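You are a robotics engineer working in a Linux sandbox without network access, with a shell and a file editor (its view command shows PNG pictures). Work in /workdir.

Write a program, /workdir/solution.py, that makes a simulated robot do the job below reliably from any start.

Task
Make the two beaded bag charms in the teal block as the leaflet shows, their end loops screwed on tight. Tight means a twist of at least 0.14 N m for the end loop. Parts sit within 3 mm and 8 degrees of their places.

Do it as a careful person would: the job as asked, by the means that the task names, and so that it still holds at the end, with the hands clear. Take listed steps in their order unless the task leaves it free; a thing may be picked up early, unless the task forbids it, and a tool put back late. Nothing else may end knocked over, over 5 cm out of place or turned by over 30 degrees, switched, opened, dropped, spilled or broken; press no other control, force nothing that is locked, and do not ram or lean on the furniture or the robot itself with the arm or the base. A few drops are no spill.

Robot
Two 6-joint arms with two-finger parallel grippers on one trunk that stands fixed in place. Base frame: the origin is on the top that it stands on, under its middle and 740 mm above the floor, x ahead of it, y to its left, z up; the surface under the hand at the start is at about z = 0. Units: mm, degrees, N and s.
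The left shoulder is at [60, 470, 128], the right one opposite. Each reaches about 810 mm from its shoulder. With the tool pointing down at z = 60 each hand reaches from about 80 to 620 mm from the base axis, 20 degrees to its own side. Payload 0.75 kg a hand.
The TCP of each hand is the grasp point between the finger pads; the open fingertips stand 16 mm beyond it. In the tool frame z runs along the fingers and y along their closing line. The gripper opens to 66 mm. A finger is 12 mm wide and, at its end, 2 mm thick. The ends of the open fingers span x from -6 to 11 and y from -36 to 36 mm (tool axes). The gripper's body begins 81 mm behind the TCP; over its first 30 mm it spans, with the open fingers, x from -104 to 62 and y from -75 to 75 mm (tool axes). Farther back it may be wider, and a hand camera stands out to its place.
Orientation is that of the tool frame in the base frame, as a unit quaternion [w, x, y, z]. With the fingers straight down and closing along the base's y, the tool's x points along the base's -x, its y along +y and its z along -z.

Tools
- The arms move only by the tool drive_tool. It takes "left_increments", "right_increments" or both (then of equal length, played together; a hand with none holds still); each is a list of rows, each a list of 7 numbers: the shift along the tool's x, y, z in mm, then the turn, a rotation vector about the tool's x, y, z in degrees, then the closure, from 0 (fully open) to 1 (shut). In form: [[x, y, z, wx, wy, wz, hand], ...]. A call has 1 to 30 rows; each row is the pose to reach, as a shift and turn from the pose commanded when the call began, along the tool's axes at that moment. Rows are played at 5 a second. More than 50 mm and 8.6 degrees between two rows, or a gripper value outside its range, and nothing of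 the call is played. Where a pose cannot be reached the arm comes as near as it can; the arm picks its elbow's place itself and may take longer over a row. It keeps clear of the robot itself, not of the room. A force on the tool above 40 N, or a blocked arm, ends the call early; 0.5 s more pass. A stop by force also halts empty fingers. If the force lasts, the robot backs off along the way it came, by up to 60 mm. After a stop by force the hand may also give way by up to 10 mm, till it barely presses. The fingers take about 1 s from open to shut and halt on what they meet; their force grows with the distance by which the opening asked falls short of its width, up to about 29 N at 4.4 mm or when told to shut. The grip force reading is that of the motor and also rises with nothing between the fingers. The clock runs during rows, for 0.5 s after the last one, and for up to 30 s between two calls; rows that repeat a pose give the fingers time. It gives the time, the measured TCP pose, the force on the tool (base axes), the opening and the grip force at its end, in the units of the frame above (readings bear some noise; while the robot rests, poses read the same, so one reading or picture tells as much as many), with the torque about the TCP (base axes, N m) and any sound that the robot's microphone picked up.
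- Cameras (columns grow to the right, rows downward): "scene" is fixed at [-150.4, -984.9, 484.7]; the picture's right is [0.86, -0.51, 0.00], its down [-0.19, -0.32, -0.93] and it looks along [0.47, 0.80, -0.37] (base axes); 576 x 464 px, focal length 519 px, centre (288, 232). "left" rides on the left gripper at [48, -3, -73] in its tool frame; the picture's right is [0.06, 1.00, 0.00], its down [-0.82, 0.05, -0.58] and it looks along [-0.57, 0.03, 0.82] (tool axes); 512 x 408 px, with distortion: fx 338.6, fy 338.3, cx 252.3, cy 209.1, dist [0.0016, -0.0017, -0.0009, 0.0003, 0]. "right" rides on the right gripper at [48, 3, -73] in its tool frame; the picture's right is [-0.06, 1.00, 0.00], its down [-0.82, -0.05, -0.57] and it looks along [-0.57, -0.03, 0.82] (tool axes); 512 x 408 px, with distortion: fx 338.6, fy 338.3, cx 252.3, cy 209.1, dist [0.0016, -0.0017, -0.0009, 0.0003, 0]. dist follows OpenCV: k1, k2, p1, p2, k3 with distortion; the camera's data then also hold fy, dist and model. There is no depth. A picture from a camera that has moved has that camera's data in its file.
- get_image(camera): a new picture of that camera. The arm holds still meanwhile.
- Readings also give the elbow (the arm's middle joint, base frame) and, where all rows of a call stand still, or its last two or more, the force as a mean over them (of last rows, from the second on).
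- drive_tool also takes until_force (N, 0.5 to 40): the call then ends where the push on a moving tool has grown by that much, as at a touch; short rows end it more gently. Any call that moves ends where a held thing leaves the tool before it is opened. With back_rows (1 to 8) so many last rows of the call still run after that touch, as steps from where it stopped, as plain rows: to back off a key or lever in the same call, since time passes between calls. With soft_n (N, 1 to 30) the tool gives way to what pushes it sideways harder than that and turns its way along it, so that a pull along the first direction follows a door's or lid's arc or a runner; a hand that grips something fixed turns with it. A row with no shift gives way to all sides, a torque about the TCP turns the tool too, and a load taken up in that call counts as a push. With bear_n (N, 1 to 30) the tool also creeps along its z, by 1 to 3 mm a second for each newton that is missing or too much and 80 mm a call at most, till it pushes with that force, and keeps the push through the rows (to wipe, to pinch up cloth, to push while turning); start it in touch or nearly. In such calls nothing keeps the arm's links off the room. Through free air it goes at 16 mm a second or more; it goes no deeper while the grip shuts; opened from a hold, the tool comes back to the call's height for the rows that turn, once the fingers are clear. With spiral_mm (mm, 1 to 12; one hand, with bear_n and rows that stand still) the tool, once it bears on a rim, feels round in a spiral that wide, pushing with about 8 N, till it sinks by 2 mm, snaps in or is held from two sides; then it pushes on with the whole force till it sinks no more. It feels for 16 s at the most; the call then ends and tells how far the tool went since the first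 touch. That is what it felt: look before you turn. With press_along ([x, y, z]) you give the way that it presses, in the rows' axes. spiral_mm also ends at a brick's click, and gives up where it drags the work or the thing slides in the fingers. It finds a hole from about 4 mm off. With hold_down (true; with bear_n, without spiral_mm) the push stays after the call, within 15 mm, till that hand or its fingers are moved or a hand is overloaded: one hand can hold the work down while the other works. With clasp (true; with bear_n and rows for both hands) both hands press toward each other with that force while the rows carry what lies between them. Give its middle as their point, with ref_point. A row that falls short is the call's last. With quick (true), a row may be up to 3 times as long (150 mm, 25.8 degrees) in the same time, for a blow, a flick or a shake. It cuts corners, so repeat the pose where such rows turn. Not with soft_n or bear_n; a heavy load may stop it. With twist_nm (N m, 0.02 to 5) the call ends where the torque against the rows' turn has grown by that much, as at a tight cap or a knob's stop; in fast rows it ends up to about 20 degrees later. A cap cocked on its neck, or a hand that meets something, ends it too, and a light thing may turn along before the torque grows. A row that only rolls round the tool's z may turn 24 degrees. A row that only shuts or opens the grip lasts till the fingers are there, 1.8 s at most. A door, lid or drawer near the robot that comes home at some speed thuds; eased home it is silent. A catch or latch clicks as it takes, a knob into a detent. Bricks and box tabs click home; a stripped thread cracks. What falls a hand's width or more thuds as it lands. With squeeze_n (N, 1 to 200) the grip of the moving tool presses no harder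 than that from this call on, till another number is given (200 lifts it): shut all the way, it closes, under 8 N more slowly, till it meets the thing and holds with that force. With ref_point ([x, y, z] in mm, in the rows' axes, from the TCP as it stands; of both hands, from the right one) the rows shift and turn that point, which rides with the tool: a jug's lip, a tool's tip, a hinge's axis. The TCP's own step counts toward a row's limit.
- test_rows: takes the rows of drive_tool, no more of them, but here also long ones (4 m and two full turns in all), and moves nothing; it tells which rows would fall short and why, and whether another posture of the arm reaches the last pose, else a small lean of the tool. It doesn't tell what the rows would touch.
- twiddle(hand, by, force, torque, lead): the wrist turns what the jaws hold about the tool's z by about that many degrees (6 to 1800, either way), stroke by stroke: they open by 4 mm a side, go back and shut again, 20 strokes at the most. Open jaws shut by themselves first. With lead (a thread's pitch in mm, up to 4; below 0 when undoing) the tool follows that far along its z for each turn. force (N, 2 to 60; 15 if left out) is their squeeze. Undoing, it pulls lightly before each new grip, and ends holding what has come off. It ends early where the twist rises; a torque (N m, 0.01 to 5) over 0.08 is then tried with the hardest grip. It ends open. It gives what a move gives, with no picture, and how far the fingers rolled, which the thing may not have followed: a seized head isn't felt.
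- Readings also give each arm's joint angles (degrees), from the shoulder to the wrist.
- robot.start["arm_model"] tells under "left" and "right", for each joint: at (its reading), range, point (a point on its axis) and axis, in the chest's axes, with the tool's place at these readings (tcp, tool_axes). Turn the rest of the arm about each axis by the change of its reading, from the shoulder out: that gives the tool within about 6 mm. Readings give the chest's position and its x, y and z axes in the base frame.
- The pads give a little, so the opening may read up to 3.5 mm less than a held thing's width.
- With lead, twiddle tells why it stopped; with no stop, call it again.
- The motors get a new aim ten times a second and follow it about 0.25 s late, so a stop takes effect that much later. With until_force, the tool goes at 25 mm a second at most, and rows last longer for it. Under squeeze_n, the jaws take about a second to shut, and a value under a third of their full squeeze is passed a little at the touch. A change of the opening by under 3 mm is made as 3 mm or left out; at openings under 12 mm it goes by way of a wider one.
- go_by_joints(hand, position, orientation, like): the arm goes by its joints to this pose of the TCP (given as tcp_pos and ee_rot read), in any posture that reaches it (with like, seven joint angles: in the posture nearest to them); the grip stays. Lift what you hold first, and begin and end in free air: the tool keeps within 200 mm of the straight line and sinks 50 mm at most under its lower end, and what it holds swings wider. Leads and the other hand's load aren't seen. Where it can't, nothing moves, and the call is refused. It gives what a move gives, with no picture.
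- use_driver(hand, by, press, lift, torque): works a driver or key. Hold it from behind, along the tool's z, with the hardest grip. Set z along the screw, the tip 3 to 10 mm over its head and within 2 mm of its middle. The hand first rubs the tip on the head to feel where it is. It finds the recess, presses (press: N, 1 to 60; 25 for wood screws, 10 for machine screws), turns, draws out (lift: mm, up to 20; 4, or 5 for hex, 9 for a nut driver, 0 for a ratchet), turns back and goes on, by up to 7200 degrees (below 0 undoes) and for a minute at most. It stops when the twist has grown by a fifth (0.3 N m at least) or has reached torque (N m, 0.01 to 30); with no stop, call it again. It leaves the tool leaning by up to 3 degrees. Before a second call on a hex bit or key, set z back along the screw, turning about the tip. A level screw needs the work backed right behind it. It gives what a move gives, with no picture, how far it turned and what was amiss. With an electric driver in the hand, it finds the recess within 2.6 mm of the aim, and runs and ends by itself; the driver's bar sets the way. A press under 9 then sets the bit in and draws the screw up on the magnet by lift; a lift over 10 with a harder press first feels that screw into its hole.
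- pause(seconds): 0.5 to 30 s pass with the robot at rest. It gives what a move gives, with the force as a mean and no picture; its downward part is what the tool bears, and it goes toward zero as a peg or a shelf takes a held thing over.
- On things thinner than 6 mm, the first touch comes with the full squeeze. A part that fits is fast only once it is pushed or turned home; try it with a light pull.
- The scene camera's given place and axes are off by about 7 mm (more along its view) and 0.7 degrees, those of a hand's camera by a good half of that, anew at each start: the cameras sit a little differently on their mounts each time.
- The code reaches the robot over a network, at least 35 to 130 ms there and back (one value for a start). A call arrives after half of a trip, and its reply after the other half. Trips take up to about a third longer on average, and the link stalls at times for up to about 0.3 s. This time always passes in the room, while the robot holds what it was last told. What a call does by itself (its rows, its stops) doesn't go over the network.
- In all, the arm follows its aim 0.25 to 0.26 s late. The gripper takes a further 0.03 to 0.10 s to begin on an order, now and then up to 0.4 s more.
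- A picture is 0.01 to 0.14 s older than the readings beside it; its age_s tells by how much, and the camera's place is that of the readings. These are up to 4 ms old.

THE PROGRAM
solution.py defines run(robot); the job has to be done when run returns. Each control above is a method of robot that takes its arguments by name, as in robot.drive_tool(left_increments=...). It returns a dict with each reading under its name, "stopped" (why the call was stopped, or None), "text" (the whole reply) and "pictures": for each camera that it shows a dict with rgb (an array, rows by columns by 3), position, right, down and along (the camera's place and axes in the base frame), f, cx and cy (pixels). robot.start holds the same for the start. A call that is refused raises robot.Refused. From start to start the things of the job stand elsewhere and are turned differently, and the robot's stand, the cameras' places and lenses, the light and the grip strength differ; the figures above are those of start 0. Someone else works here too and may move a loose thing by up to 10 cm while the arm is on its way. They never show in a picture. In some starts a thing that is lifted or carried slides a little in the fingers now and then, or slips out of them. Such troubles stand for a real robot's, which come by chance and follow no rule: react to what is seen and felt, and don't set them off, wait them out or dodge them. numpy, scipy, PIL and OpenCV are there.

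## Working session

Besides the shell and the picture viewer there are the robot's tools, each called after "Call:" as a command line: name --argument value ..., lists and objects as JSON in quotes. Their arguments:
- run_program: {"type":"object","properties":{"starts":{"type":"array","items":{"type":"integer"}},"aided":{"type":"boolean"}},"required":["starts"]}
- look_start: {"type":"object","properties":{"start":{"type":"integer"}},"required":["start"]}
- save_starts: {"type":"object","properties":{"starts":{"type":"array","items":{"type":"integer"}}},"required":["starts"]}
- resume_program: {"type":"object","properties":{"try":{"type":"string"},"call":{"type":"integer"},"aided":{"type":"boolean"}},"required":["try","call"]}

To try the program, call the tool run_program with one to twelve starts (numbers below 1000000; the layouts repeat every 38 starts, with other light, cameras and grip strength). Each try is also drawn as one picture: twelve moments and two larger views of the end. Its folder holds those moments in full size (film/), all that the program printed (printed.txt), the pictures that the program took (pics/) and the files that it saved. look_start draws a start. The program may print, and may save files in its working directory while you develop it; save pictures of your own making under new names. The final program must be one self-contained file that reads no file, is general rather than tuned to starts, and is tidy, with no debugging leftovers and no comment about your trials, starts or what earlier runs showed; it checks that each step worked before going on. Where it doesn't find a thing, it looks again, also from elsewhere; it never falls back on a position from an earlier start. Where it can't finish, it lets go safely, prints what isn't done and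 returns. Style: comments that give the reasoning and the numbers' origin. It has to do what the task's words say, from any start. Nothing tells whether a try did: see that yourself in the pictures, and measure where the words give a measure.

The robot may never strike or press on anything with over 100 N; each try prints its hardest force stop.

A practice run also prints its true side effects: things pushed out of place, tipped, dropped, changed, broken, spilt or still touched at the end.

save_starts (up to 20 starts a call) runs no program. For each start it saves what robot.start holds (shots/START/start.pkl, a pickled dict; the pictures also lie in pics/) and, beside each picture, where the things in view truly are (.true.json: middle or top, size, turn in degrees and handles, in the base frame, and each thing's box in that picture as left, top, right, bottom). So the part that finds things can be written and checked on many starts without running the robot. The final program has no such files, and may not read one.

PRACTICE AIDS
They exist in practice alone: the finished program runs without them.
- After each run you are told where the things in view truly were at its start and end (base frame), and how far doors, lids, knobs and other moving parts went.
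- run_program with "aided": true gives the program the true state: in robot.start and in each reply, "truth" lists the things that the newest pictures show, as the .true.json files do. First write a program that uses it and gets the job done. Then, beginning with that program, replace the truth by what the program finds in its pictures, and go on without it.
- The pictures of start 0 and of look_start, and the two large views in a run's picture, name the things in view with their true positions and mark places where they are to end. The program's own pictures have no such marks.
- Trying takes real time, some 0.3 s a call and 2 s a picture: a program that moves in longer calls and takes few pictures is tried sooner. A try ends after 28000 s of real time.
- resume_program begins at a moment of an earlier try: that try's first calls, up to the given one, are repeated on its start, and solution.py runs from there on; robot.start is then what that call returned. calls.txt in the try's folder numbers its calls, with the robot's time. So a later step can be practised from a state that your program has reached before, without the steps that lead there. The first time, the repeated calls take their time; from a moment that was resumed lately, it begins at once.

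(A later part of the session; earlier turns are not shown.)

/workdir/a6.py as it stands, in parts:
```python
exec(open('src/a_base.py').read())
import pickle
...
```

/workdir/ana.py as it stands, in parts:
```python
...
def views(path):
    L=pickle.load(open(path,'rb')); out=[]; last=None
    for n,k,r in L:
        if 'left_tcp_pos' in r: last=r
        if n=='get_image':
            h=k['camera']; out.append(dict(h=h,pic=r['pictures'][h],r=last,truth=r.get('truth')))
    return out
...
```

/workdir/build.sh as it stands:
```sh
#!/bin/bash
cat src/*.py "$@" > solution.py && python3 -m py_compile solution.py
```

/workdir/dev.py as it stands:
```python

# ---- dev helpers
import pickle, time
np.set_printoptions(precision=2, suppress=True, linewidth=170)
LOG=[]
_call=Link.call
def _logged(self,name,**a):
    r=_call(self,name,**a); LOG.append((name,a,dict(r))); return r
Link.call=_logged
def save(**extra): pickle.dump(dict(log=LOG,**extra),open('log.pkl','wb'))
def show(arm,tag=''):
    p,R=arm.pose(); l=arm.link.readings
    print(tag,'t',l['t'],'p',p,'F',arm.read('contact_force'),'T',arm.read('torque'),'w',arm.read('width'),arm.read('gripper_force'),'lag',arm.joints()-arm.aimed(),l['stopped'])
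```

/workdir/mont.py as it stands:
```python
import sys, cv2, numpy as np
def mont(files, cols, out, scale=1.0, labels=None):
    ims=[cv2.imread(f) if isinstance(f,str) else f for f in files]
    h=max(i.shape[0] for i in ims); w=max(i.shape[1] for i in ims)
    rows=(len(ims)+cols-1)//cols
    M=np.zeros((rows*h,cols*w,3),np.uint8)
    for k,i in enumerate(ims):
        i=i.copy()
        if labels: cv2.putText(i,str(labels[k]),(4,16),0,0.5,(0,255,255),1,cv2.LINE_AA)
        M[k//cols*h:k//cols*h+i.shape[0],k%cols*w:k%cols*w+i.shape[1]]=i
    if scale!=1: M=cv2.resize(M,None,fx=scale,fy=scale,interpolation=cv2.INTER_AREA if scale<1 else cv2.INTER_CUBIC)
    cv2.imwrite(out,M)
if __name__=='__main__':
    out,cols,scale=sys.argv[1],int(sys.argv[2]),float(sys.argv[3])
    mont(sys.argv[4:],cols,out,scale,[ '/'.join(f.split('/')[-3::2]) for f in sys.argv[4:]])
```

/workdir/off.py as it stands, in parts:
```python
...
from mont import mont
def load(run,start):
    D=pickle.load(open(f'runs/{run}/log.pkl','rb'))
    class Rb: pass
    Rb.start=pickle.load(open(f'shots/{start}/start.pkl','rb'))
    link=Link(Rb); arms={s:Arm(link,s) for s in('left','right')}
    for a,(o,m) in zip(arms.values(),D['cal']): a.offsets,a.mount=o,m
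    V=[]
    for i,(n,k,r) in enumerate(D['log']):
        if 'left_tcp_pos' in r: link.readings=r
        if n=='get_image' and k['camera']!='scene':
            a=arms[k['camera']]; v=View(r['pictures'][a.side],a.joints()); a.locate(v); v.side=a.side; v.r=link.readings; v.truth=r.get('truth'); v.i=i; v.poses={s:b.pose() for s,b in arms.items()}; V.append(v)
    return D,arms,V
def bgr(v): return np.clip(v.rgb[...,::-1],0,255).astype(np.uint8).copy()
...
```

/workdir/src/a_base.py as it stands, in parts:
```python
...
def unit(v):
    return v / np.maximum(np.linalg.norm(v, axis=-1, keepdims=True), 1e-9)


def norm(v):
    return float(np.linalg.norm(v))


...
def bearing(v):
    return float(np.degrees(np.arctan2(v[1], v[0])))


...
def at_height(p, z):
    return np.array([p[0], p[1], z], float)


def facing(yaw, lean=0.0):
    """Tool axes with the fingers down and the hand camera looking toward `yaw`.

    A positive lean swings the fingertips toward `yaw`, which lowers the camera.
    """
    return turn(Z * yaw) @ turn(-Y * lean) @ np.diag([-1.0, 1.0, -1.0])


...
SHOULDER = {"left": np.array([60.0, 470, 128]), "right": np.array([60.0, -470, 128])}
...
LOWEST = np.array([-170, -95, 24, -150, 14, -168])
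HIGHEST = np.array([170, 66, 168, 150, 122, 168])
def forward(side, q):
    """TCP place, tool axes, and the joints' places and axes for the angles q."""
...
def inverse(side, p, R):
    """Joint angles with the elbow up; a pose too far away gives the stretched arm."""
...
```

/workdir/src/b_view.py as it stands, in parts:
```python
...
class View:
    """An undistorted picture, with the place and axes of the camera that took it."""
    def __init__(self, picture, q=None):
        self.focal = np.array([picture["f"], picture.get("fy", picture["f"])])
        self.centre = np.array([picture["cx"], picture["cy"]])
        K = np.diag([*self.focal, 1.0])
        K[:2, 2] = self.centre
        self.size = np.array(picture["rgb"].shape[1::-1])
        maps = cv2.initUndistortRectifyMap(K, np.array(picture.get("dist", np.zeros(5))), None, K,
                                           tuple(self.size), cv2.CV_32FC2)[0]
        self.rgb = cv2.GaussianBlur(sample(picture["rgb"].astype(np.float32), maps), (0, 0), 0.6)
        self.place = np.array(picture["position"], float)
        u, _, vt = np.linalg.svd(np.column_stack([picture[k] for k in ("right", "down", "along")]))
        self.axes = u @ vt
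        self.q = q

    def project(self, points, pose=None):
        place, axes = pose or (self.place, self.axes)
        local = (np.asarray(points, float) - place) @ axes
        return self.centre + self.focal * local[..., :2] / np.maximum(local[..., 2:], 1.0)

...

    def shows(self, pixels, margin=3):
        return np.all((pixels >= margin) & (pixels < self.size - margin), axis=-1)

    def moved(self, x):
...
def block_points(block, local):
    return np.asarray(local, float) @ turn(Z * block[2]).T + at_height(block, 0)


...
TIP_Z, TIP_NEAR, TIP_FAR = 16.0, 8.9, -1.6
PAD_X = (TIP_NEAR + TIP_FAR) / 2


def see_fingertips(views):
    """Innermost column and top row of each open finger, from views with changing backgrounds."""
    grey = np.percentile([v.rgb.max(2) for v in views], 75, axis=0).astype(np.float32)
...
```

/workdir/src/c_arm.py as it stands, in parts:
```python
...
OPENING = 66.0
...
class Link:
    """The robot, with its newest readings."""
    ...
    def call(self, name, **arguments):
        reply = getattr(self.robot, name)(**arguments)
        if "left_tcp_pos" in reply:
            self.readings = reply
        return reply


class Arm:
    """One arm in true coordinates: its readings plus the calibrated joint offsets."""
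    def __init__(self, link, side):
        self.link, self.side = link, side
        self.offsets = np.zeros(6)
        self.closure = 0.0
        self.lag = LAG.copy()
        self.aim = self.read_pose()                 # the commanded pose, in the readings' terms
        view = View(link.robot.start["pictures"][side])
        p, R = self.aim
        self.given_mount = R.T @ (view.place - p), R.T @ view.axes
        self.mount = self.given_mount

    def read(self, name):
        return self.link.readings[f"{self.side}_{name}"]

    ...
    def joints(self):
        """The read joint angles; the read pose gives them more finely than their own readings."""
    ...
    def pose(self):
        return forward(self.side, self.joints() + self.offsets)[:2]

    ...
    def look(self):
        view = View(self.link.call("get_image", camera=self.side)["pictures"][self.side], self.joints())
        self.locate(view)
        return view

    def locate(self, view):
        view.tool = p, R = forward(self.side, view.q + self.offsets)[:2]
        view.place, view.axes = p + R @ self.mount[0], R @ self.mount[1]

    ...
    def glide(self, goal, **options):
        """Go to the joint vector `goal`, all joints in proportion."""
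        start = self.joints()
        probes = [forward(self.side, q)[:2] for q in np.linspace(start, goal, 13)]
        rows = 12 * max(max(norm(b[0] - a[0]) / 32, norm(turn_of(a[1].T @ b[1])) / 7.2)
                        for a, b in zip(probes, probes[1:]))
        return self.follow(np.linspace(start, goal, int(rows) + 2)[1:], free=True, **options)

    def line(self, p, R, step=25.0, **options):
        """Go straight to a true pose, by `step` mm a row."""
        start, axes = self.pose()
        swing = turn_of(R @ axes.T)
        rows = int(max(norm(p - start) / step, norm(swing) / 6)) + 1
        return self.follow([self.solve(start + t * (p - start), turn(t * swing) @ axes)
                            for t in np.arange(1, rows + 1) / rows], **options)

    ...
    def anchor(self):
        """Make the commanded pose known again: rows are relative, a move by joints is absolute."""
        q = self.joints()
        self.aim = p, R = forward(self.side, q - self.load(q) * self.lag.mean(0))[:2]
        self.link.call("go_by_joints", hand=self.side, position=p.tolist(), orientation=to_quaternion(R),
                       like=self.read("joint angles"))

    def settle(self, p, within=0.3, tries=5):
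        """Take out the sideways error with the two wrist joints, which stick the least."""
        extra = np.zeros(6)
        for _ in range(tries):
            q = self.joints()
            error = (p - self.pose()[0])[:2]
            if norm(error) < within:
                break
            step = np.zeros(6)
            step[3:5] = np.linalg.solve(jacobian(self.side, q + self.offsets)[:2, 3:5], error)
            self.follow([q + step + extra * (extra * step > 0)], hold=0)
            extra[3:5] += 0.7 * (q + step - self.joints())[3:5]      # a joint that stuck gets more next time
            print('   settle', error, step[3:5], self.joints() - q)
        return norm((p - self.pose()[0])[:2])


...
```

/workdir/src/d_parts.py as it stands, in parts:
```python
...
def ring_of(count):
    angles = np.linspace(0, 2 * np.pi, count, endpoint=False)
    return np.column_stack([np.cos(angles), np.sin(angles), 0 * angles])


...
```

View /workdir/tmp/a.png

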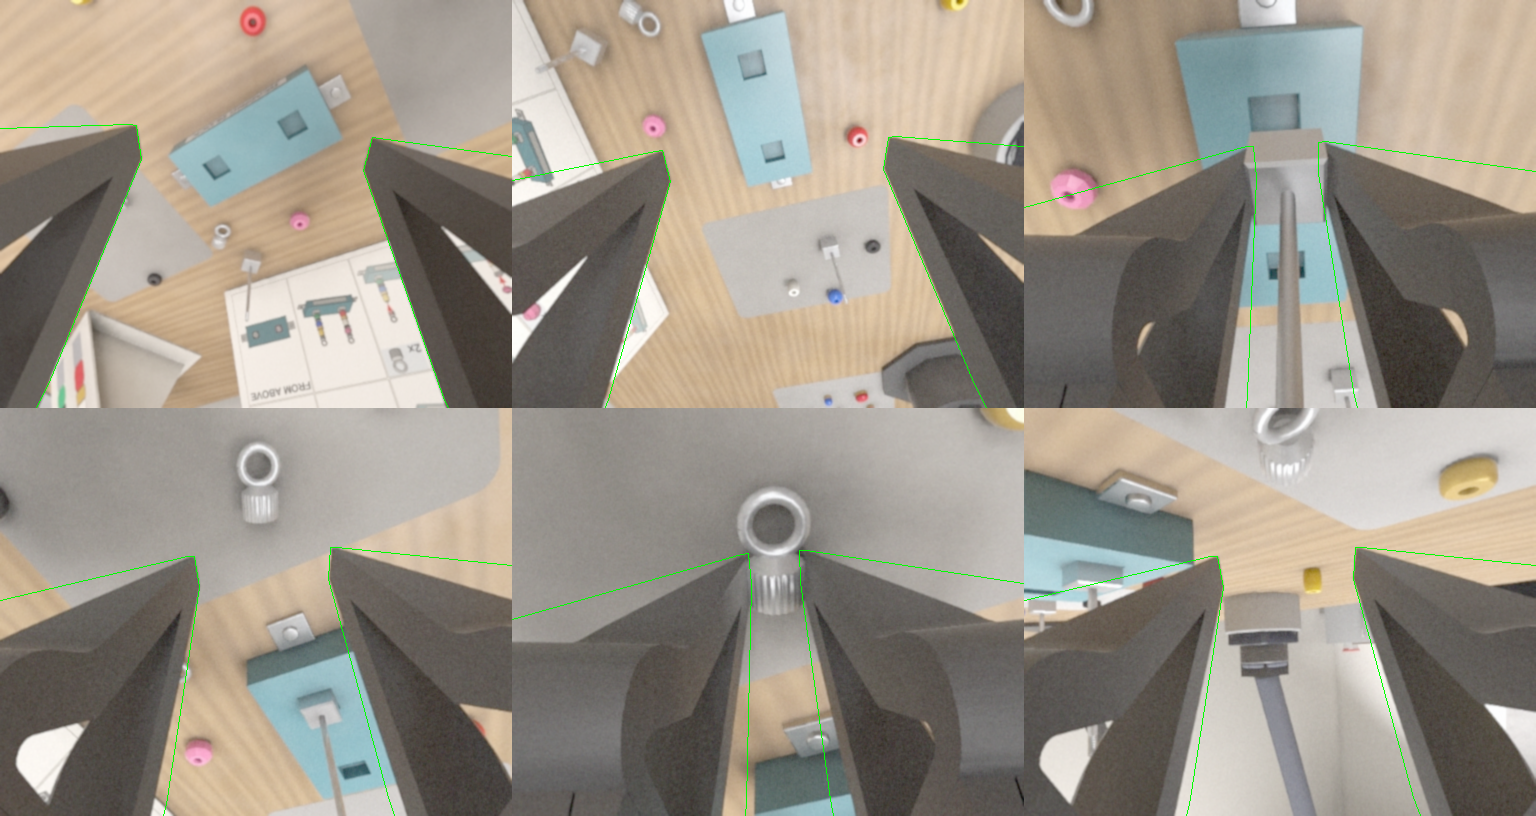

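```bash
cd /workdir; python3 - <<'E'
s=open('src/c_arm.py').read()
s=s.replace('''        view = View(self.link.call("get_image", camera=self.side)["pictures"][self.side], self.joints())
        self.locate(view)
        return view
''','''        view = View(self.link.call("get_image", camera=self.side)["pictures"][self.side], self.joints())
        view.arm, view.width = self, self.read("width")
        self.locate(view)
        view.mask_fingers(self.mount, view.width)
        return view
''')
s=s.replace('''        view = View(link.robot.start["pictures"][side])
        p, R = self.aim
        self.given_mount = R.T @ (view.place - p), R.T @ view.axes
        self.mount = self.given_mount
''','''        self.lens = View(link.robot.start["pictures"][side])
        p, R = self.aim
        self.given_mount = R.T @ (self.lens.place - p), R.T @ self.lens.axes
        self.mount = self.given_mount
        self.lens.mask_fingers(self.mount, OPENING)
''')
s=s.replace("            print('   settle', error, step[3:5], self.joints() - q)\n","")
open('src/c_arm.py','w').write(s)
s=open('src/b_view.py').read()
s=s.replace('''    def shows(self, pixels, margin=3):
        return np.all((pixels >= margin) & (pixels < self.size - margin), axis=-1)
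''','''    def mask_fingers(self, mount, width):
        for side in (1, -1):
            corners = self.project((FINGER + Y * width / 2) * [1, side, 1], mount)
            cv2.fillConvexPoly(self.free, cv2.convexHull(corners.astype(np.int32)), 0)
        self.room = cv2.distanceTransform(self.free, cv2.DIST_L2, 3)

    def shows(self, pixels, margin=3):
        """Which pixels lie this far inside the picture and off the fingers."""
        columns, rows = np.moveaxis(np.clip(np.round(pixels), 0, self.size - 1).astype(int), -1, 0)
        return self.room[rows, columns] >= margin
''')
s=s.replace('''        self.q = q

''','''        self.q = q
        self.free = np.pad(np.ones(self.size[::-1] - 2, np.uint8), 1)
        self.room = cv2.distanceTransform(self.free, cv2.DIST_L2, 3)

''')
s=s.replace('''PAD_X = (TIP_NEAR + TIP_FAR) / 2
''','''PAD_X = (TIP_NEAR + TIP_FAR) / 2
# Corners of a finger and its carriage, with y counted from the pad.
FINGER = np.array([[TIP_FAR, 0, TIP_Z], [TIP_NEAR, 0, TIP_Z], [TIP_NEAR, 2, TIP_Z], [24, 24, -45],
                   [-12, 1, -60], [20, 60, -48], [-12, 60, -60]])
''')
open('src/b_view.py','w').write(s)
s=open('src/a_base.py').read()
s+='''

def slack(q):
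    """Degrees that the joints have left to their nearest limit; below 0 out of reach."""
    return float(min(np.min(q - LOWEST), np.min(HIGHEST - q)))
'''
open('src/a_base.py','w').write(s)
E
cat > src/e_room.py <<'E'


# ------------------------------------------------------------ keeping clear

# Boxes round the hand (low and high corners, tool axes), traced in scene pictures:
# the fingers' rail, the camera, the housing opposite it, and the motor with the wrist.
BODY = np.array([[[-36, -75, -100], [26, 75, -75]], [[38, -16, -96], [63, 16, -69]],
                 [[-108, -23, -137], [-60, 23, -92]], [[-60, -32, -230], [40, 32, -96]]], float)
# The same for a finger, slice by slice, and its carriage; y counts from the pad.
SLICES = np.array([[[-5, 0, 6], [12, 6, 16]], [[-7, 0, -9], [16, 12, 6]], [[-12, 0, -27], [21, 18, -9]],
                   [[-20, 0, -45], [27, 26, -27]], [[-30, 0, -75], [30, 42, -45]]], float)
CORNERS = np.array([corner for box in BODY for corner in itertools.product(*box.T)])
FOREARM_RADIUS = 35.0


def balls(centres, radius):
    """Obstacles are rows of balls: x, y, z and radius."""
    centres = np.reshape(centres, (-1, 3))
    return np.column_stack([centres, np.broadcast_to(radius, len(centres))])


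def robot_balls():
    """The trunk with its pole, which leans back, and each arm's plate and turret."""
    found = [balls([[0, 0, 10], [0, 0, 50]], 58), balls(np.linspace([0, 0, 90], [-110, 0, 450], 12), 36)]
    for shoulder in SHOULDER.values():
        found.append(balls(at_height(shoulder, 5) + ring_of(24) * 88, 18))
        found.append(balls([at_height(shoulder, z) for z in (30, 60, 100)], [76, 76, 66]))
    return np.vstack(found)


def block_balls(block):
    """The block and the screwed-down tab at each of its ends."""
    body = [[x, y, 13] for x in (-24, 0, 24) for y in np.linspace(-64, 64, 13)]
    tabs = [[0, y, -3] for y in (-88, 88)]
    return np.vstack([balls(block_points(block, body), 13), balls(block_points(block, tabs), 14)])


def clearance(side, q, width, obstacles):
    """Least gap in mm between the obstacles or the table and the hand or forearm."""
    p, R, places, _ = forward(side, q)
    finger = SLICES + Y * width / 2
    boxes = np.concatenate([BODY, finger, finger * [1, -1, 1]])
    local = (obstacles[:, :3] - p) @ R
    near = np.linalg.norm(local + Z * 100, axis=1) < obstacles[:, 3] + 200
    outside = np.abs(local[near, None] - boxes.mean(1)) - np.ptp(boxes, axis=1) / 2
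    hand = np.linalg.norm(np.maximum(outside, 0), axis=2) + np.minimum(outside.max(2), 0) - obstacles[near, 3:]
    elbow, forearm = places[2], places[4] - places[2]
    share = np.clip((obstacles[:, :3] - elbow) @ forearm / (forearm @ forearm), 0, 1)
    arm = np.linalg.norm(obstacles[:, :3] - elbow - share[:, None] * forearm, axis=1) - obstacles[:, 3]
    return min(hand.min(initial=99), arm.min() - FOREARM_RADIUS, p[2] + (CORNERS @ R[2]).min())
E
cat > e10.py <<'E'

LOOKOUT = 310.0
GRID = np.array([[x, y, 8] for x in range(-60, 641, 25) for y in range(-625, 626, 25)], float)
GRID = GRID[[min(norm((g - s)[:2]) for s in SHOULDER.values()) < 660 and min(norm((g - s)[:2]) for s in SHOULDER.values()) > 105 and norm(g[:2]) > 65 for g in GRID]]

class Cell:
    def __init__(self, robot):
        self.link = Link(robot)
        self.arms = [Arm(self.link, side) for side in SHOULDER]
        self.block, self.views, self.busy = None, [], None
        self.fixed = robot_balls()

    def obstacles(self):
        return self.fixed

    def travel(self, arm, p, R, hold=1):
        obstacles, width = self.obstacles(), arm.read("width")
        start, goal = arm.joints() + arm.offsets, inverse(arm.side, p, R)

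        def lifted(q, height):
            place, axes = forward(arm.side, q)[:2]
            if place[2] > height - 10:
                return q
            return np.clip(inverse(arm.side, at_height(place, height), axes), LOWEST, HIGHEST)

        def cost(route):
            gaps = [clearance(arm.side, q, width, obstacles) for a, b in zip(route, route[1:])
                    for q in np.linspace(a, b, int(np.abs(b - a) @ [1, 1, 1, 0.4, 0.4, 0.2] / 2) + 1, endpoint=False)]
            return np.sum(np.maximum(35 - np.array(gaps), 0) ** 3)

        routes = [[start, lifted(start, height), lifted(goal, height), goal] for height in (0, 100, 170, 240, 320)]
        route = routes[int(np.argmin([cost(r) + 2000 * i for i, r in enumerate(routes)]))]
        for a, b in zip(route, route[1:]):
            if b is not a:
                arm.glide(b - arm.offsets, hold=hold if b is goal else 0)

    def park(self, arm):
        s = np.sign(SHOULDER[arm.side][1])
        self.travel(arm, np.array([250, s * 410, LOOKOUT]), facing(-s * 20))

    def lookouts(self, arm):
        s = np.sign(SHOULDER[arm.side][1]); out = []
        for x, y, yaw in itertools.product((130, 220, 310, 400), (20, 140, 260, 380, 500), range(0, 360, 45)):
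            p, R = np.array([x, s * y, LOOKOUT]), facing(yaw, 8)
            q = inverse(arm.side, p, R)
            if slack(q) > 3 and norm((p - SHOULDER[arm.side])[:2]) > 190 and clearance(arm.side, q, OPENING, self.fixed) > 35:
                camera = p + R @ arm.mount[0], R @ arm.mount[1]
                seen = arm.lens.shows(arm.lens.project(GRID, camera), 20) & (np.linalg.norm(GRID - camera[0], axis=1) < 560)
                out.append((p, R, q, seen))
        return out

    def survey(self, arm, count):
        want = self.want
        options = self.lookouts(arm)
        for _ in range(count):
            now = arm.joints()
            p, R, q, seen = options.pop(int(np.argmax([want @ o[3] * (1 - np.abs(o[2] - now).max() / 900) for o in options])))
            self.travel(arm, p, R, hold=2); self.views.append(arm.look())
            print(arm.side, p, bearing(-R[:, 0]), want @ seen, want.sum())
            want[seen] *= 0.35

def run(robot):
    c = Cell(robot); link = c.link
    try:
        for a in c.arms:
            p, R = a.pose(); a.line(at_height(p, LOOKOUT), R); c.park(a); a.anchor()
        c.want = np.exp(-(np.linalg.norm((GRID[:, :2] - [250, -40]) / [330, 480], axis=1)) ** 4)
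        for a in c.arms:
            c.survey(a, 7); c.park(a)
        bs = [b for b in map(rough_block, c.views) if b is not None]; print(np.array(bs))
        b = np.median(bs, axis=0)
        c.fixed = np.vstack([c.fixed, block_balls(b)])
        for arm in c.arms[::-1]:
            out = bearing(at_height(b, 0) - SHOULDER[arm.side]); s = np.sign(SHOULDER[arm.side][1]); n = 0
            for yaw, lean, dist in [(-20, 15, 300), (0, 5, 215), (-50, 5, 215), (-90, 0, 230), (45, 0, 240), (90, -10, 240), (-25, 30, 230), (25, 25, 230)]:
                R = facing(out + s * yaw, lean); C = R @ arm.mount[1]
                p = at_height(b, 24) - unit(C @ np.array([0, (120 - 209) / 338, 1])) * dist - R @ arm.mount[0]
                q = inverse(arm.side, p, R)
                if slack(q) > 0 and clearance(arm.side, q, OPENING, c.fixed) > 30 and n < 5:
                    c.travel(arm, p, R, hold=2); c.views.append(arm.look()); n += 1; print(arm.side, yaw, p)
            c.park(arm)
    finally:
        save(cal=[(a.offsets, a.mount) for a in c.arms], start=robot.start)
E
./build.sh dev.py e10.py
```

```text
(no output)
```

Call:
run_program --starts '[0,1,2,3,4,5]' --aided true

```text
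start 0: the program ran to its end; ended at 113 s after 60 calls; force stops 0; side effects: none; picture: runs/015_start0/film.png
truly, at the start (base frame, mm): charm bar middle [219.0, 107.0, 49.0], turned -88.0 degrees; round bead middle [173.0, -36.0, 9.0], turned -100.0 degrees; long bead middle [278.0, 166.0, 10.0], turned -123.0 degrees; flat bead middle [361.0, -310.0, 5.0], turned -46.0 degrees; faceted bead middle [369.0, -97.0, 8.0], turned -19.0 degrees; charm bar middle [392.0, -177.0, 49.0], turned -47.0 degrees; faceted bead middle [277.0, -346.0, 8.0], turned 76.0 degrees; flat bead middle [164.0, 125.0, 5.0], turned -96.0 degrees; round bead middle [223.0, 203.0, 9.0], turned -134.0 degrees; long bead middle [85.0, -139.0, 10.0], turned -104.0 degrees; end loop middle [340.0, -186.0, 8.0], turned -139.0 degrees; end loop middle [242.0, -265.0, 8.0], turned -22.0 degrees; leaflet middle [543.0, -41.0, 133.0], turned -95.0 degrees; bead pattern card middle [490.0, -496.0, 133.0], turned -66.0 degrees; round stone middle [270.0, 505.0, 8.0], turned -90.0 degrees
truly, at the end (base frame, mm): charm bar middle [219.0, 107.0, 49.0], turned -88.0 degrees; round bead middle [173.0, -36.0, 9.0], turned -100.0 degrees; flat bead middle [96.0, -314.0, 5.0], turned 107.0 degrees; long bead middle [278.0, 166.0, 10.0], turned -123.0 degrees; flat bead middle [361.0, -310.0, 5.0], turned -46.0 degrees; faceted bead middle [369.0, -97.0, 8.0], turned -19.0 degrees; charm bar middle [392.0, -177.0, 49.0], turned -47.0 degrees; faceted bead middle [277.0, -346.0, 8.0], turned 76.0 degrees; round bead middle [223.0, 203.0, 9.0], turned -134.0 degrees; flat bead middle [178.0, -278.0, 5.0], turned -102.0 degrees; long bead middle [85.0, -139.0, 10.0], turned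 -104.0 degrees; end loop middle [340.0, -186.0, 8.0], turned -139.0 degrees; end loop middle [242.0, -265.0, 8.0], turned -22.0 degrees; round stone middle [270.0, 505.0, 8.0], turned -90.0 degrees; bead pattern card middle [490.0, -496.0, 133.0], turned -66.0 degrees
left [220. 260. 310.] -90.00000000000001 172.74618527674147 636.2752817779999
left [220.  20. 310.] -90.00000000000001 141.933606955919 523.990261348118
left [310. 380. 310.] -90.00000000000001 95.47296779967508 431.7334168267707
left [310. 140. 310.] -90.00000000000001 68.88076433212365 369.67598775698184
left [130.  20. 310.] -90.00000000000001 50.927473719337165 324.9034909411015
left [220. 140. 310.] 90.0 53.99092586168713 291.8006330235323
left [220.  20. 310.] -45.000000000000014 38.60205580432452 256.7065312134357
right [ 400. -500.  310.] 135.0 74.25432083690924 231.61519494062475
right [ 400. -500.  310.] 90.0 34.071520880935836 183.34988639663374
right [ 220. -140.  310.] 135.0 32.36039325368894 161.20339782402547
right [ 400. -140.  310.] 45.0 24.223963446944353 140.16914220912764
right [ 310. -260.  310.] 180.0 21.969699110749566 124.42356596861383
right [130. -20. 310.] 135.0 17.93415032253151 110.1432615466266
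right [ 310. -380.  310.] -45.000000000000014 17.11858650108696 98.48606383698113
[[ 284.4   -31.87    4.09]
 [ 286.25  -34.89    5.13]
 [ 281.46  -53.08    5.18]
 [ 274.98  -60.58    5.09]
 [ 267.51 -127.98   -1.73]
 [ 263.76 -125.56   -1.55]]
right -20 [ 260.77 -163.97  211.26]
right 0 [259.71 -90.1  150.42]
right -50 [291.81 -92.39 150.42]
right -90 [306.07 -72.84 167.32]
right 45 [243.84 -66.01 176.7 ]
left -20 [270.52  51.17 209.6 ]
left 0 [262.63 -22.22 148.79]
left -50 [294.71 -22.64 148.79]
left 45 [244.66 -44.76 175.05]
left -25 [281.04  41.82 130.63]

start 1: the program ran to its end; ended at 114 s after 59 calls; force stops 0; side effects: none; picture: runs/015_start1/film.png
truly, at the start (base frame, mm): charm bar middle [387.0, 151.0, 49.0], turned -129.0 degrees; round bead middle [56.0, 160.0, 9.0], turned 23.0 degrees; flat bead middle [292.0, -299.0, 5.0], turned 165.0 degrees; long bead middle [206.0, -79.0, 10.0], turned -110.0 degrees; faceted bead middle [181.0, 86.0, 8.0], turned -96.0 degrees; charm bar middle [341.0, -176.0, 49.0], turned -50.0 degrees; flat bead middle [434.0, 320.0, 5.0], turned -95.0 degrees; round bead middle [379.0, 90.0, 9.0], turned 132.0 degrees; flat bead middle [433.0, -236.0, 5.0], turned -40.0 degrees; long bead middle [435.0, -23.0, 10.0], turned -101.0 degrees; end loop middle [244.0, 104.0, 8.0], turned 60.0 degrees; end loop middle [379.0, -293.0, 8.0], turned 149.0 degrees; leaflet middle [568.0, 36.0, 133.0], turned -92.0 degrees; bead pattern card middle [578.0, -460.0, 133.0], turned -109.0 degrees
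truly, at the end (base frame, mm): charm bar middle [387.0, 151.0, 49.0], turned -129.0 degrees; round bead middle [56.0, 160.0, 9.0], turned 23.0 degrees; flat bead middle [292.0, -299.0, 5.0], turned 165.0 degrees; long bead middle [206.0, -79.0, 10.0], turned -110.0 degrees; faceted bead middle [181.0, 86.0, 8.0], turned -96.0 degrees; charm bar middle [341.0, -176.0, 49.0], turned -50.0 degrees; faceted bead middle [474.0, -291.0, 8.0], turned -103.0 degrees; flat bead middle [434.0, 320.0, 5.0], turned -95.0 degrees; round bead middle [379.0, 90.0, 9.0], turned 132.0 degrees; flat bead middle [433.0, -236.0, 5.0], turned -40.0 degrees; long bead middle [435.0, -23.0, 10.0], turned -101.0 degrees; end loop middle [244.0, 104.0, 8.0], turned 60.0 degrees; end loop middle [379.0, -293.0, 8.0], turned 149.0 degrees; oval stone middle [255.0, 560.0, 8.0], turned -65.0 degrees; bead pattern card middle [578.0, -460.0, 133.0], turned -109.0 degrees
left [220. 260. 310.] -90.00000000000001 172.46351934051464 636.2752817779999
left [220.  20. 310.] -90.00000000000001 142.75773552045484 524.1739942066655
left [310. 380. 310.] -90.00000000000001 94.6144001296219 431.3814661183699
left [220.  20. 310.] -45.000000000000014 74.85247179594253 369.8821060341156
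left [220. 140. 310.] 90.0 53.977636909722996 321.2279993667529
left [130.  20. 310.] -90.00000000000001 47.62353951093666 286.142535375433
left [220. 260. 310.] -135.0 39.741860065522005 255.18723469332411
right [ 400. -500.  310.] 90.0 71.84336872833475 229.35502565073483
right [ 400. -500.  310.] 135.0 39.79983581978252 182.65683597731726
right [ 400. -140.  310.] 45.0 34.05795494013023 156.78694269445862
right [ 310. -260.  310.] 180.0 30.207547339713763 134.64927198337395
right [220. -20. 310.] 90.0 17.819021577072597 115.01436621256002
right [ 310. -380.  310.] -0.0 16.757906229951406 103.43200218746281
right [ 310. -140.  310.] 45.0 12.250718800270818 92.5393631379944
[[273.03 -17.52  -6.98]
 [255.85 -23.51  -6.35]
 [304.43 -23.17  -7.41]]
right -20 [ 259.59 -129.65  212.09]
right 0 [255.94 -55.82 150.96]
right -50 [287.06 -57.24 150.96]
right -90 [300.1  -37.95 167.76]
right 45 [240.11 -32.8  177.14]
left -20 [263.43  84.77 209.81]
left 0 [256.51  11.41 148.87]
left -50 [288.9   11.71 148.87]
left -90 [302.1   -8.68 165.81]
left 45 [238.96 -11.78 175.19]

start 2: the program ran to its end; ended at 108 s after 58 calls; force stops 0; side effects: none; picture: runs/015_start2/film.png
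truly, at the start (base frame, mm): charm bar middle [380.0, 0.0, 49.0], turned -91.0 degrees; round bead middle [177.0, -35.0, 9.0], turned 167.0 degrees; flat bead middle [420.0, -83.0, 5.0], turned 148.0 degrees; long bead middle [438.0, 106.0, 10.0], turned 86.0 degrees; flat bead middle [215.0, -194.0, 5.0], turned 137.0 degrees; faceted bead middle [375.0, 131.0, 8.0], turned -124.0 degrees; charm bar middle [409.0, -148.0, 49.0], turned -119.0 degrees; faceted bead middle [208.0, -244.0, 8.0], turned -40.0 degrees; flat bead middle [439.0, 189.0, 5.0], turned -99.0 degrees; round bead middle [78.0, 91.0, 9.0], turned 174.0 degrees; flat bead middle [438.0, -36.0, 5.0], turned -82.0 degrees; long bead middle [227.0, -105.0, 10.0], turned 76.0 degrees; end loop middle [371.0, 210.0, 8.0], turned 119.0 degrees; end loop middle [157.0, -219.0, 8.0], turned 177.0 degrees; leaflet middle [600.0, 9.0, 133.0], turned -93.0 degrees; bead pattern card middle [577.0, -367.0, 133.0], turned -96.0 degrees
truly, at the end (base frame, mm): charm bar middle [380.0, 0.0, 49.0], turned -91.0 degrees; round bead middle [177.0, -35.0, 9.0], turned 167.0 degrees; flat bead middle [420.0, -83.0, 5.0], turned 148.0 degrees; long bead middle [438.0, 106.0, 10.0], turned 86.0 degrees; flat bead middle [215.0, -194.0, 5.0], turned 137.0 degrees; faceted bead middle [375.0, 131.0, 8.0], turned -124.0 degrees; charm bar middle [409.0, -148.0, 49.0], turned -119.0 degrees; faceted bead middle [208.0, -244.0, 8.0], turned -40.0 degrees; flat bead middle [439.0, 189.0, 5.0], turned -99.0 degrees; round bead middle [78.0, 91.0, 9.0], turned 174.0 degrees; flat bead middle [438.0, -36.0, 5.0], turned -82.0 degrees; long bead middle [227.0, -105.0, 10.0], turned 76.0 degrees; end loop middle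 [371.0, 210.0, 8.0], turned 119.0 degrees; end loop middle [157.0, -219.0, 8.0], turned 177.0 degrees; oval stone middle [255.0, 560.0, 8.0], turned -65.0 degrees; round stone middle [320.0, 555.0, 8.0], turned -90.0 degrees
left [220. 260. 310.] -90.00000000000001 171.55253205354808 636.2752817779999
left [220.  20. 310.] -90.00000000000001 141.17308773748218 524.7661359431937
left [310. 380. 310.] -90.00000000000001 94.00819150592211 433.0036289138303
left [220.  20. 310.] -45.000000000000014 75.10064576786772 371.8983044349809
left [130.  20. 310.] -90.00000000000001 48.90370309061309 323.08288468586693
left [310. 140. 310.] 180.0 53.81238679936226 291.2954776769684
left [400. 500. 310.] -135.0 43.16359874633189 256.3174262573829
right [ 400. -500.  310.] 90.0 72.26506751970994 228.2610870722672
right [ 400. -500.  310.] 135.0 39.88130536733494 181.28879318445576
right [ 400. -140.  310.] 45.0 34.92178982906437 155.36594469568803
right [ 310. -260.  310.] 180.0 28.971143827114055 132.66678130679617
right [130. -20. 310.] 90.0 19.887939925723877 113.83553781917206
right [ 310. -380.  310.] -0.0 16.903454370982345 100.90837686745152
right [220. -20. 310.] 45.0 13.988900513342806 89.921131526313
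[[311.55 -24.64  -1.17]
 [309.14  -9.76  -0.87]
 [311.08 -34.47  -1.02]
 [324.19  -3.19  -2.5 ]]
right -20 [ 291.33 -123.    211.79]
right 0 [292.06 -48.9  150.79]
right -50 [323.22 -52.32 150.79]
right -90 [337.64 -33.81 167.61]
right 45 [277.58 -24.83 176.98]
left -20 [293.36  90.2  209.24]
left 0 [291.53  16.23 148.44]
left -50 [324.21  19.45 148.44]
left -90 [339.43   0.23 165.42]
left 45 [275.76  -8.81 174.8 ]

start 3: the program ran to its end; ended at 112 s after 60 calls; force stops 0; side effects: none; picture: runs/015_start3/film.png
truly, at the start (base frame, mm): charm bar middle [188.0, -48.0, 49.0], turned -125.0 degrees; round bead middle [167.0, 34.0, 9.0], turned 58.0 degrees; flat bead middle [135.0, -253.0, 5.0], turned 118.0 degrees; long bead middle [260.0, 151.0, 10.0], turned 176.0 degrees; flat bead middle [189.0, -317.0, 5.0], turned 130.0 degrees; faceted bead middle [381.0, 255.0, 8.0], turned 159.0 degrees; charm bar middle [406.0, -196.0, 49.0], turned -46.0 degrees; faceted bead middle [302.0, -294.0, 8.0], turned -165.0 degrees; flat bead middle [167.0, 215.0, 5.0], turned -94.0 degrees; round bead middle [271.0, 81.0, 9.0], turned 125.0 degrees; flat bead middle [246.0, -405.0, 5.0], turned -48.0 degrees; long bead middle [219.0, -211.0, 10.0], turned 55.0 degrees; end loop middle [386.0, 127.0, 8.0], turned -143.0 degrees; end loop middle [168.0, -201.0, 8.0], turned 85.0 degrees; leaflet middle [556.0, -93.0, 133.0], turned -90.0 degrees
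truly, at the end (base frame, mm): charm bar middle [188.0, -48.0, 49.0], turned -125.0 degrees; round bead middle [167.0, 34.0, 9.0], turned 58.0 degrees; flat bead middle [135.0, -253.0, 5.0], turned 118.0 degrees; long bead middle [260.0, 151.0, 10.0], turned 176.0 degrees; flat bead middle [189.0, -317.0, 5.0], turned 130.0 degrees; faceted bead middle [381.0, 255.0, 8.0], turned 159.0 degrees; charm bar middle [406.0, -196.0, 49.0], turned -46.0 degrees; faceted bead middle [302.0, -294.0, 8.0], turned -165.0 degrees; flat bead middle [167.0, 215.0, 5.0], turned -94.0 degrees; round bead middle [271.0, 81.0, 9.0], turned 125.0 degrees; flat bead middle [246.0, -405.0, 5.0], turned -48.0 degrees; long bead middle [219.0, -211.0, 10.0], turned 55.0 degrees; end loop middle [386.0, 127.0, 8.0], turned -143.0 degrees; end loop middle [168.0, -201.0, 8.0], turned 85.0 degrees; round stone middle [270.0, 505.0, 8.0], turned -90.0 degrees; oval stone middle [205.0, 510.0, 8.0], turned -65.0 degrees
left [220. 260. 310.] -90.00000000000001 173.02804677408852 636.2752817779999
left [220.  20. 310.] -90.00000000000001 142.89336509123132 523.8070513748424
left [310. 380. 310.] -90.00000000000001 95.19280895989979 430.9263640655421
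left [310. 140. 310.] -90.00000000000001 68.00172607835285 369.0510382416072
left [130.  20. 310.] -90.00000000000001 50.7101361705042 324.84991629067787
left [220. 140. 310.] 90.0 54.13636165069897 291.8883277798501
left [220.  20. 310.] -45.000000000000014 37.89527607093014 256.6996927068958
right [ 400. -500.  310.] 135.0 74.74887577166396 232.0677632607912
right [ 400. -500.  310.] 90.0 33.873489036833064 183.4809940092096
right [ 220. -140.  310.] 135.0 32.51605576235798 161.46322613526814
right [ 400. -140.  310.] 45.0 24.511101648836075 140.32778988973547
right [ 310. -260.  310.] 180.0 21.6973965820381 124.39557381799199
right [130. -20. 310.] 135.0 17.900174069459556 110.29226603966723
right [ 310. -380.  310.] -45.000000000000014 16.929116860899754 98.6571528945185
[[257.69 -83.46  -0.64]
 [260.21 -94.55  -0.44]
 [254.83 -49.21  -0.63]
 [259.63 -79.7   -0.9 ]
 [263.19 -97.87  -0.7 ]
 [249.63 -99.28   1.8 ]]
right -20 [ 241.84 -195.7   211.81]
right 0 [ 240.58 -121.96  150.8 ]
right -50 [ 272.28 -124.04  150.8 ]
right -90 [ 286.12 -104.6   167.67]
right 45 [224.86 -98.22 177.06]
left -20 [256.97  18.85 209.45]
left 0 [245.32 -53.59 148.45]
left -50 [277.21 -56.02 148.45]
left -25 [266.96   9.06 130.41]
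left 25 [195.64 -26.49 138.58]

start 4: the program ran to its end; ended at 116 s after 60 calls; force stops 0; side effects: none; picture: runs/015_start4/film.png
truly, at the start (base frame, mm): charm bar middle [278.0, 152.0, 49.0], turned -89.0 degrees; round bead middle [248.0, 218.0, 9.0], turned 140.0 degrees; long bead middle [176.0, 55.0, 10.0], turned -85.0 degrees; flat bead middle [368.0, -269.0, 5.0], turned 149.0 degrees; faceted bead middle [437.0, 12.0, 8.0], turned -59.0 degrees; charm bar middle [293.0, -223.0, 49.0], turned -80.0 degrees; faceted bead middle [368.0, -162.0, 8.0], turned 113.0 degrees; flat bead middle [345.0, 277.0, 5.0], turned -59.0 degrees; round bead middle [319.0, 193.0, 9.0], turned -48.0 degrees; flat bead middle [167.0, -218.0, 5.0], turned -57.0 degrees; end loop middle [181.0, 188.0, 8.0], turned 12.0 degrees; end loop middle [455.0, -131.0, 8.0], turned 46.0 degrees; leaflet middle [604.0, -9.0, 133.0], turned -93.0 degrees
truly, at the end (base frame, mm): charm bar middle [278.0, 152.0, 49.0], turned -89.0 degrees; round bead middle [248.0, 218.0, 9.0], turned 140.0 degrees; long bead middle [176.0, 55.0, 10.0], turned -85.0 degrees; flat bead middle [368.0, -269.0, 5.0], turned 149.0 degrees; faceted bead middle [437.0, 12.0, 8.0], turned -59.0 degrees; charm bar middle [293.0, -223.0, 49.0], turned -80.0 degrees; faceted bead middle [368.0, -162.0, 8.0], turned 113.0 degrees; flat bead middle [345.0, 277.0, 5.0], turned -59.0 degrees; round bead middle [319.0, 193.0, 9.0], turned -48.0 degrees; flat bead middle [167.0, -218.0, 5.0], turned -57.0 degrees; long bead middle [310.0, -371.0, 10.0], turned 27.0 degrees; end loop middle [181.0, 188.0, 8.0], turned 12.0 degrees; end loop middle [455.0, -131.0, 8.0],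 turned 46.0 degrees; bead pattern card middle [557.0, -461.0, 133.0], turned -79.0 degrees; sign post middle [353.0, -783.0, 103.0], turned 90.0 degrees
left [220. 260. 310.] -90.00000000000001 172.6189290388545 636.2752817779999
left [220.  20. 310.] -90.00000000000001 143.46508088847904 524.0729779027445
left [310. 380. 310.] -90.00000000000001 96.43163795073394 430.8206753252332
left [310. 140. 310.] -90.00000000000001 69.43057550635088 368.14011065725606
left [130.  20. 310.] -90.00000000000001 50.7101361705042 323.010236578128
left [220. 140. 310.] 90.0 53.533078271350305 290.0486480673003
left [220.  20. 310.] -45.000000000000014 37.74216648254631 255.2521471909226
right [ 400. -500.  310.] 135.0 74.15059867809467 230.7197389772675
right [ 400. -500.  310.] 90.0 34.28172008753691 182.52184983650596
right [ 220. -140.  310.] 135.0 32.080348463698755 160.23873177960698
right [ 400. -140.  310.] 45.0 23.585383743101843 139.38650527820278
right [ 310. -260.  310.] 180.0 21.437268552608028 124.0560058451866
right [130. -20. 310.] 135.0 17.93415032253151 110.12178128599136
right [ 310. -380.  310.] -45.000000000000014 17.380990984620617 98.46458357634589
[[316.62 -15.71  -0.36]
 [309.58 -12.99  -0.17]
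 [317.29 -19.43  -0.13]
 [315.29 -21.33   0.1 ]
 [261.51  -3.54   6.28]
 [262.4   -4.92   5.03]]
right -20 [ 293.24 -121.47  211.29]
right 0 [293.36 -47.52 150.53]
right -50 [325.58 -50.29 150.53]
right -90 [340.25 -30.79 167.45]
right 45 [277.75 -23.18 176.82]
left -20 [295.19  92.57 209.31]
left 0 [293.8   18.91 148.47]
left -50 [325.94  21.3  148.47]
left -90 [340.41   1.91 165.38]
left 45 [277.78  -5.24 174.76]

start 5: the program ran to its end; ended at 109 s after 58 calls; force stops 0; side effects: none; picture: runs/015_start5/film.png
truly, at the start (base frame, mm): charm bar middle [480.0, 148.0, 49.0], turned -124.0 degrees; round bead middle [237.0, 51.0, 9.0], turned -51.0 degrees; flat bead middle [452.0, -332.0, 5.0], turned -150.0 degrees; long bead middle [171.0, -16.0, 10.0], turned 167.0 degrees; flat bead middle [212.0, -112.0, 5.0], turned 15.0 degrees; faceted bead middle [545.0, 321.0, 8.0], turned 80.0 degrees; charm bar middle [303.0, -188.0, 49.0], turned -85.0 degrees; faceted bead middle [407.0, -165.0, 8.0], turned 122.0 degrees; flat bead middle [286.0, 15.0, 5.0], turned -118.0 degrees; round bead middle [337.0, 158.0, 9.0], turned 74.0 degrees; flat bead middle [234.0, -261.0, 5.0], turned 91.0 degrees; long bead middle [274.0, -244.0, 10.0], turned -12.0 degrees; end loop middle [142.0, 47.0, 8.0], turned 1.0 degrees; end loop middle [119.0, -226.0, 8.0], turned 39.0 degrees; leaflet middle [645.0, 11.0, 133.0], turned -92.0 degrees; bead pattern card middle [664.0, -325.0, 133.0], turned -90.0 degrees
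truly, at the end (base frame, mm): charm bar middle [480.0, 148.0, 49.0], turned -124.0 degrees; round bead middle [237.0, 51.0, 9.0], turned -51.0 degrees; flat bead middle [452.0, -332.0, 5.0], turned -150.0 degrees; long bead middle [171.0, -16.0, 10.0], turned 167.0 degrees; flat bead middle [212.0, -112.0, 5.0], turned 15.0 degrees; faceted bead middle [545.0, 321.0, 8.0], turned 80.0 degrees; charm bar middle [303.0, -188.0, 49.0], turned -85.0 degrees; faceted bead middle [407.0, -165.0, 8.0], turned 122.0 degrees; flat bead middle [286.0, 15.0, 5.0], turned -118.0 degrees; round bead middle [337.0, 158.0, 9.0], turned 74.0 degrees; flat bead middle [234.0, -261.0, 5.0], turned 91.0 degrees; long bead middle [274.0, -244.0, 10.0], turned -12.0 degrees; end loop middle [142.0, 47.0, 8.0], turned 1.0 degrees; end loop middle [119.0, -226.0, 8.0], turned 39.0 degrees; round stone middle [370.0, 605.0, 8.0], turned -90.0 degrees
left [130.  20. 310.] -45.000000000000014 179.95146484089832 636.2752817779999
left [130. 260. 310.] -45.000000000000014 127.71854794298714 519.3068296314161
left [220.  20. 310.] -90.00000000000001 99.66363221329505 436.28977346847444
left [310. 380. 310.] -135.0 74.74624687747837 371.50841252983264
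left [400. 140. 310.] -90.00000000000001 55.756214896222694 322.9233520594717
left [400. 500. 310.] -90.00000000000001 43.2162224023664 286.6818123769269
left [220. 260. 310.] -135.0 40.188415728962724 258.5912678153888
right [ 400. -500.  310.] 135.0 80.6658029211923 232.46879759156303
right [ 310. -260.  310.] 180.0 44.049031037479786 180.03602569278803
right [ 400. -500.  310.] 90.0 34.4256614234756 151.40415551842617
right [ 400. -140.  310.] 45.0 24.234129479794056 129.02747559316703
right [ 130. -140.  310.] 135.0 18.04003378311044 113.27529143130087
right [ 310. -380.  310.] -0.0 17.347232327505594 101.5492694722791
right [ 220. -260.  310.] -90.00000000000001 13.377552764315853 90.27356845940047
[[380.9  -18.99   3.89]
 [375.01  -8.86   3.55]
 [402.49  33.61   4.23]]
right -20 [ 350.49 -113.13  211.3 ]
right 0 [358.25 -39.67 150.41]
right -50 [389.94 -46.02 150.41]
right 45 [345.51 -13.68 176.72]
right -25 [ 362.61 -106.77  132.01]
left -20 [352.1   94.96 209.84]
left 0 [358.89  21.53 148.88]
left -50 [390.03  27.53 148.88]
left -25 [364.16  88.01 130.91]
left 25 [304.22  35.56 139.07]
```

```bash
cd /workdir; python3 - <<'E'
s=open('off.py').read()
s=s.replace("""    Rb.start=pickle.load(open(f'shots/{start}/start.pkl','rb'))
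""","""    Rb.start=D.get('start') or pickle.load(open(f'shots/{start}/start.pkl','rb'))
""").replace("def load(run,start):","def load(run,start=0):").replace("v.side=a.side;","v.side=a.side; v.arm=a; v.width=a.read('width'); v.mask_fingers(a.mount,v.width);")
open('off.py','w').write(s)
E
cat > b3.py <<'E'
exec(open('off.py').read())
D,arms,V=load(sys.argv[1])
mont([bgr(v) for v in V],6,'tmp/a.png',0.62,list(range(len(V))))
E
python3 b3.py 015_start1; ls -la runs/015_start1
```

```text
total 18308
drwxr-xr-x  4 agent agent     4096 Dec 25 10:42 .
drwxr-xr-x 20 agent agent     4096 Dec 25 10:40 ..
-rw-r--r--  1 agent agent     1213 Jan  1  1970 calls.txt
drwxr-xr-x  2 agent agent     4096 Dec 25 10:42 film
-rw-r--r--  1 agent agent  1342401 Jan  1  1970 film.png
-rw-r--r--  1 agent agent 17337866 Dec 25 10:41 log.pkl
drwxr-xr-x  2 agent agent     4096 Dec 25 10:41 pics
-rw-r--r--  1 agent agent     1389 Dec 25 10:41 printed.txt
-rw-r--r--  1 agent agent    38649 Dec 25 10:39 solution.py
```

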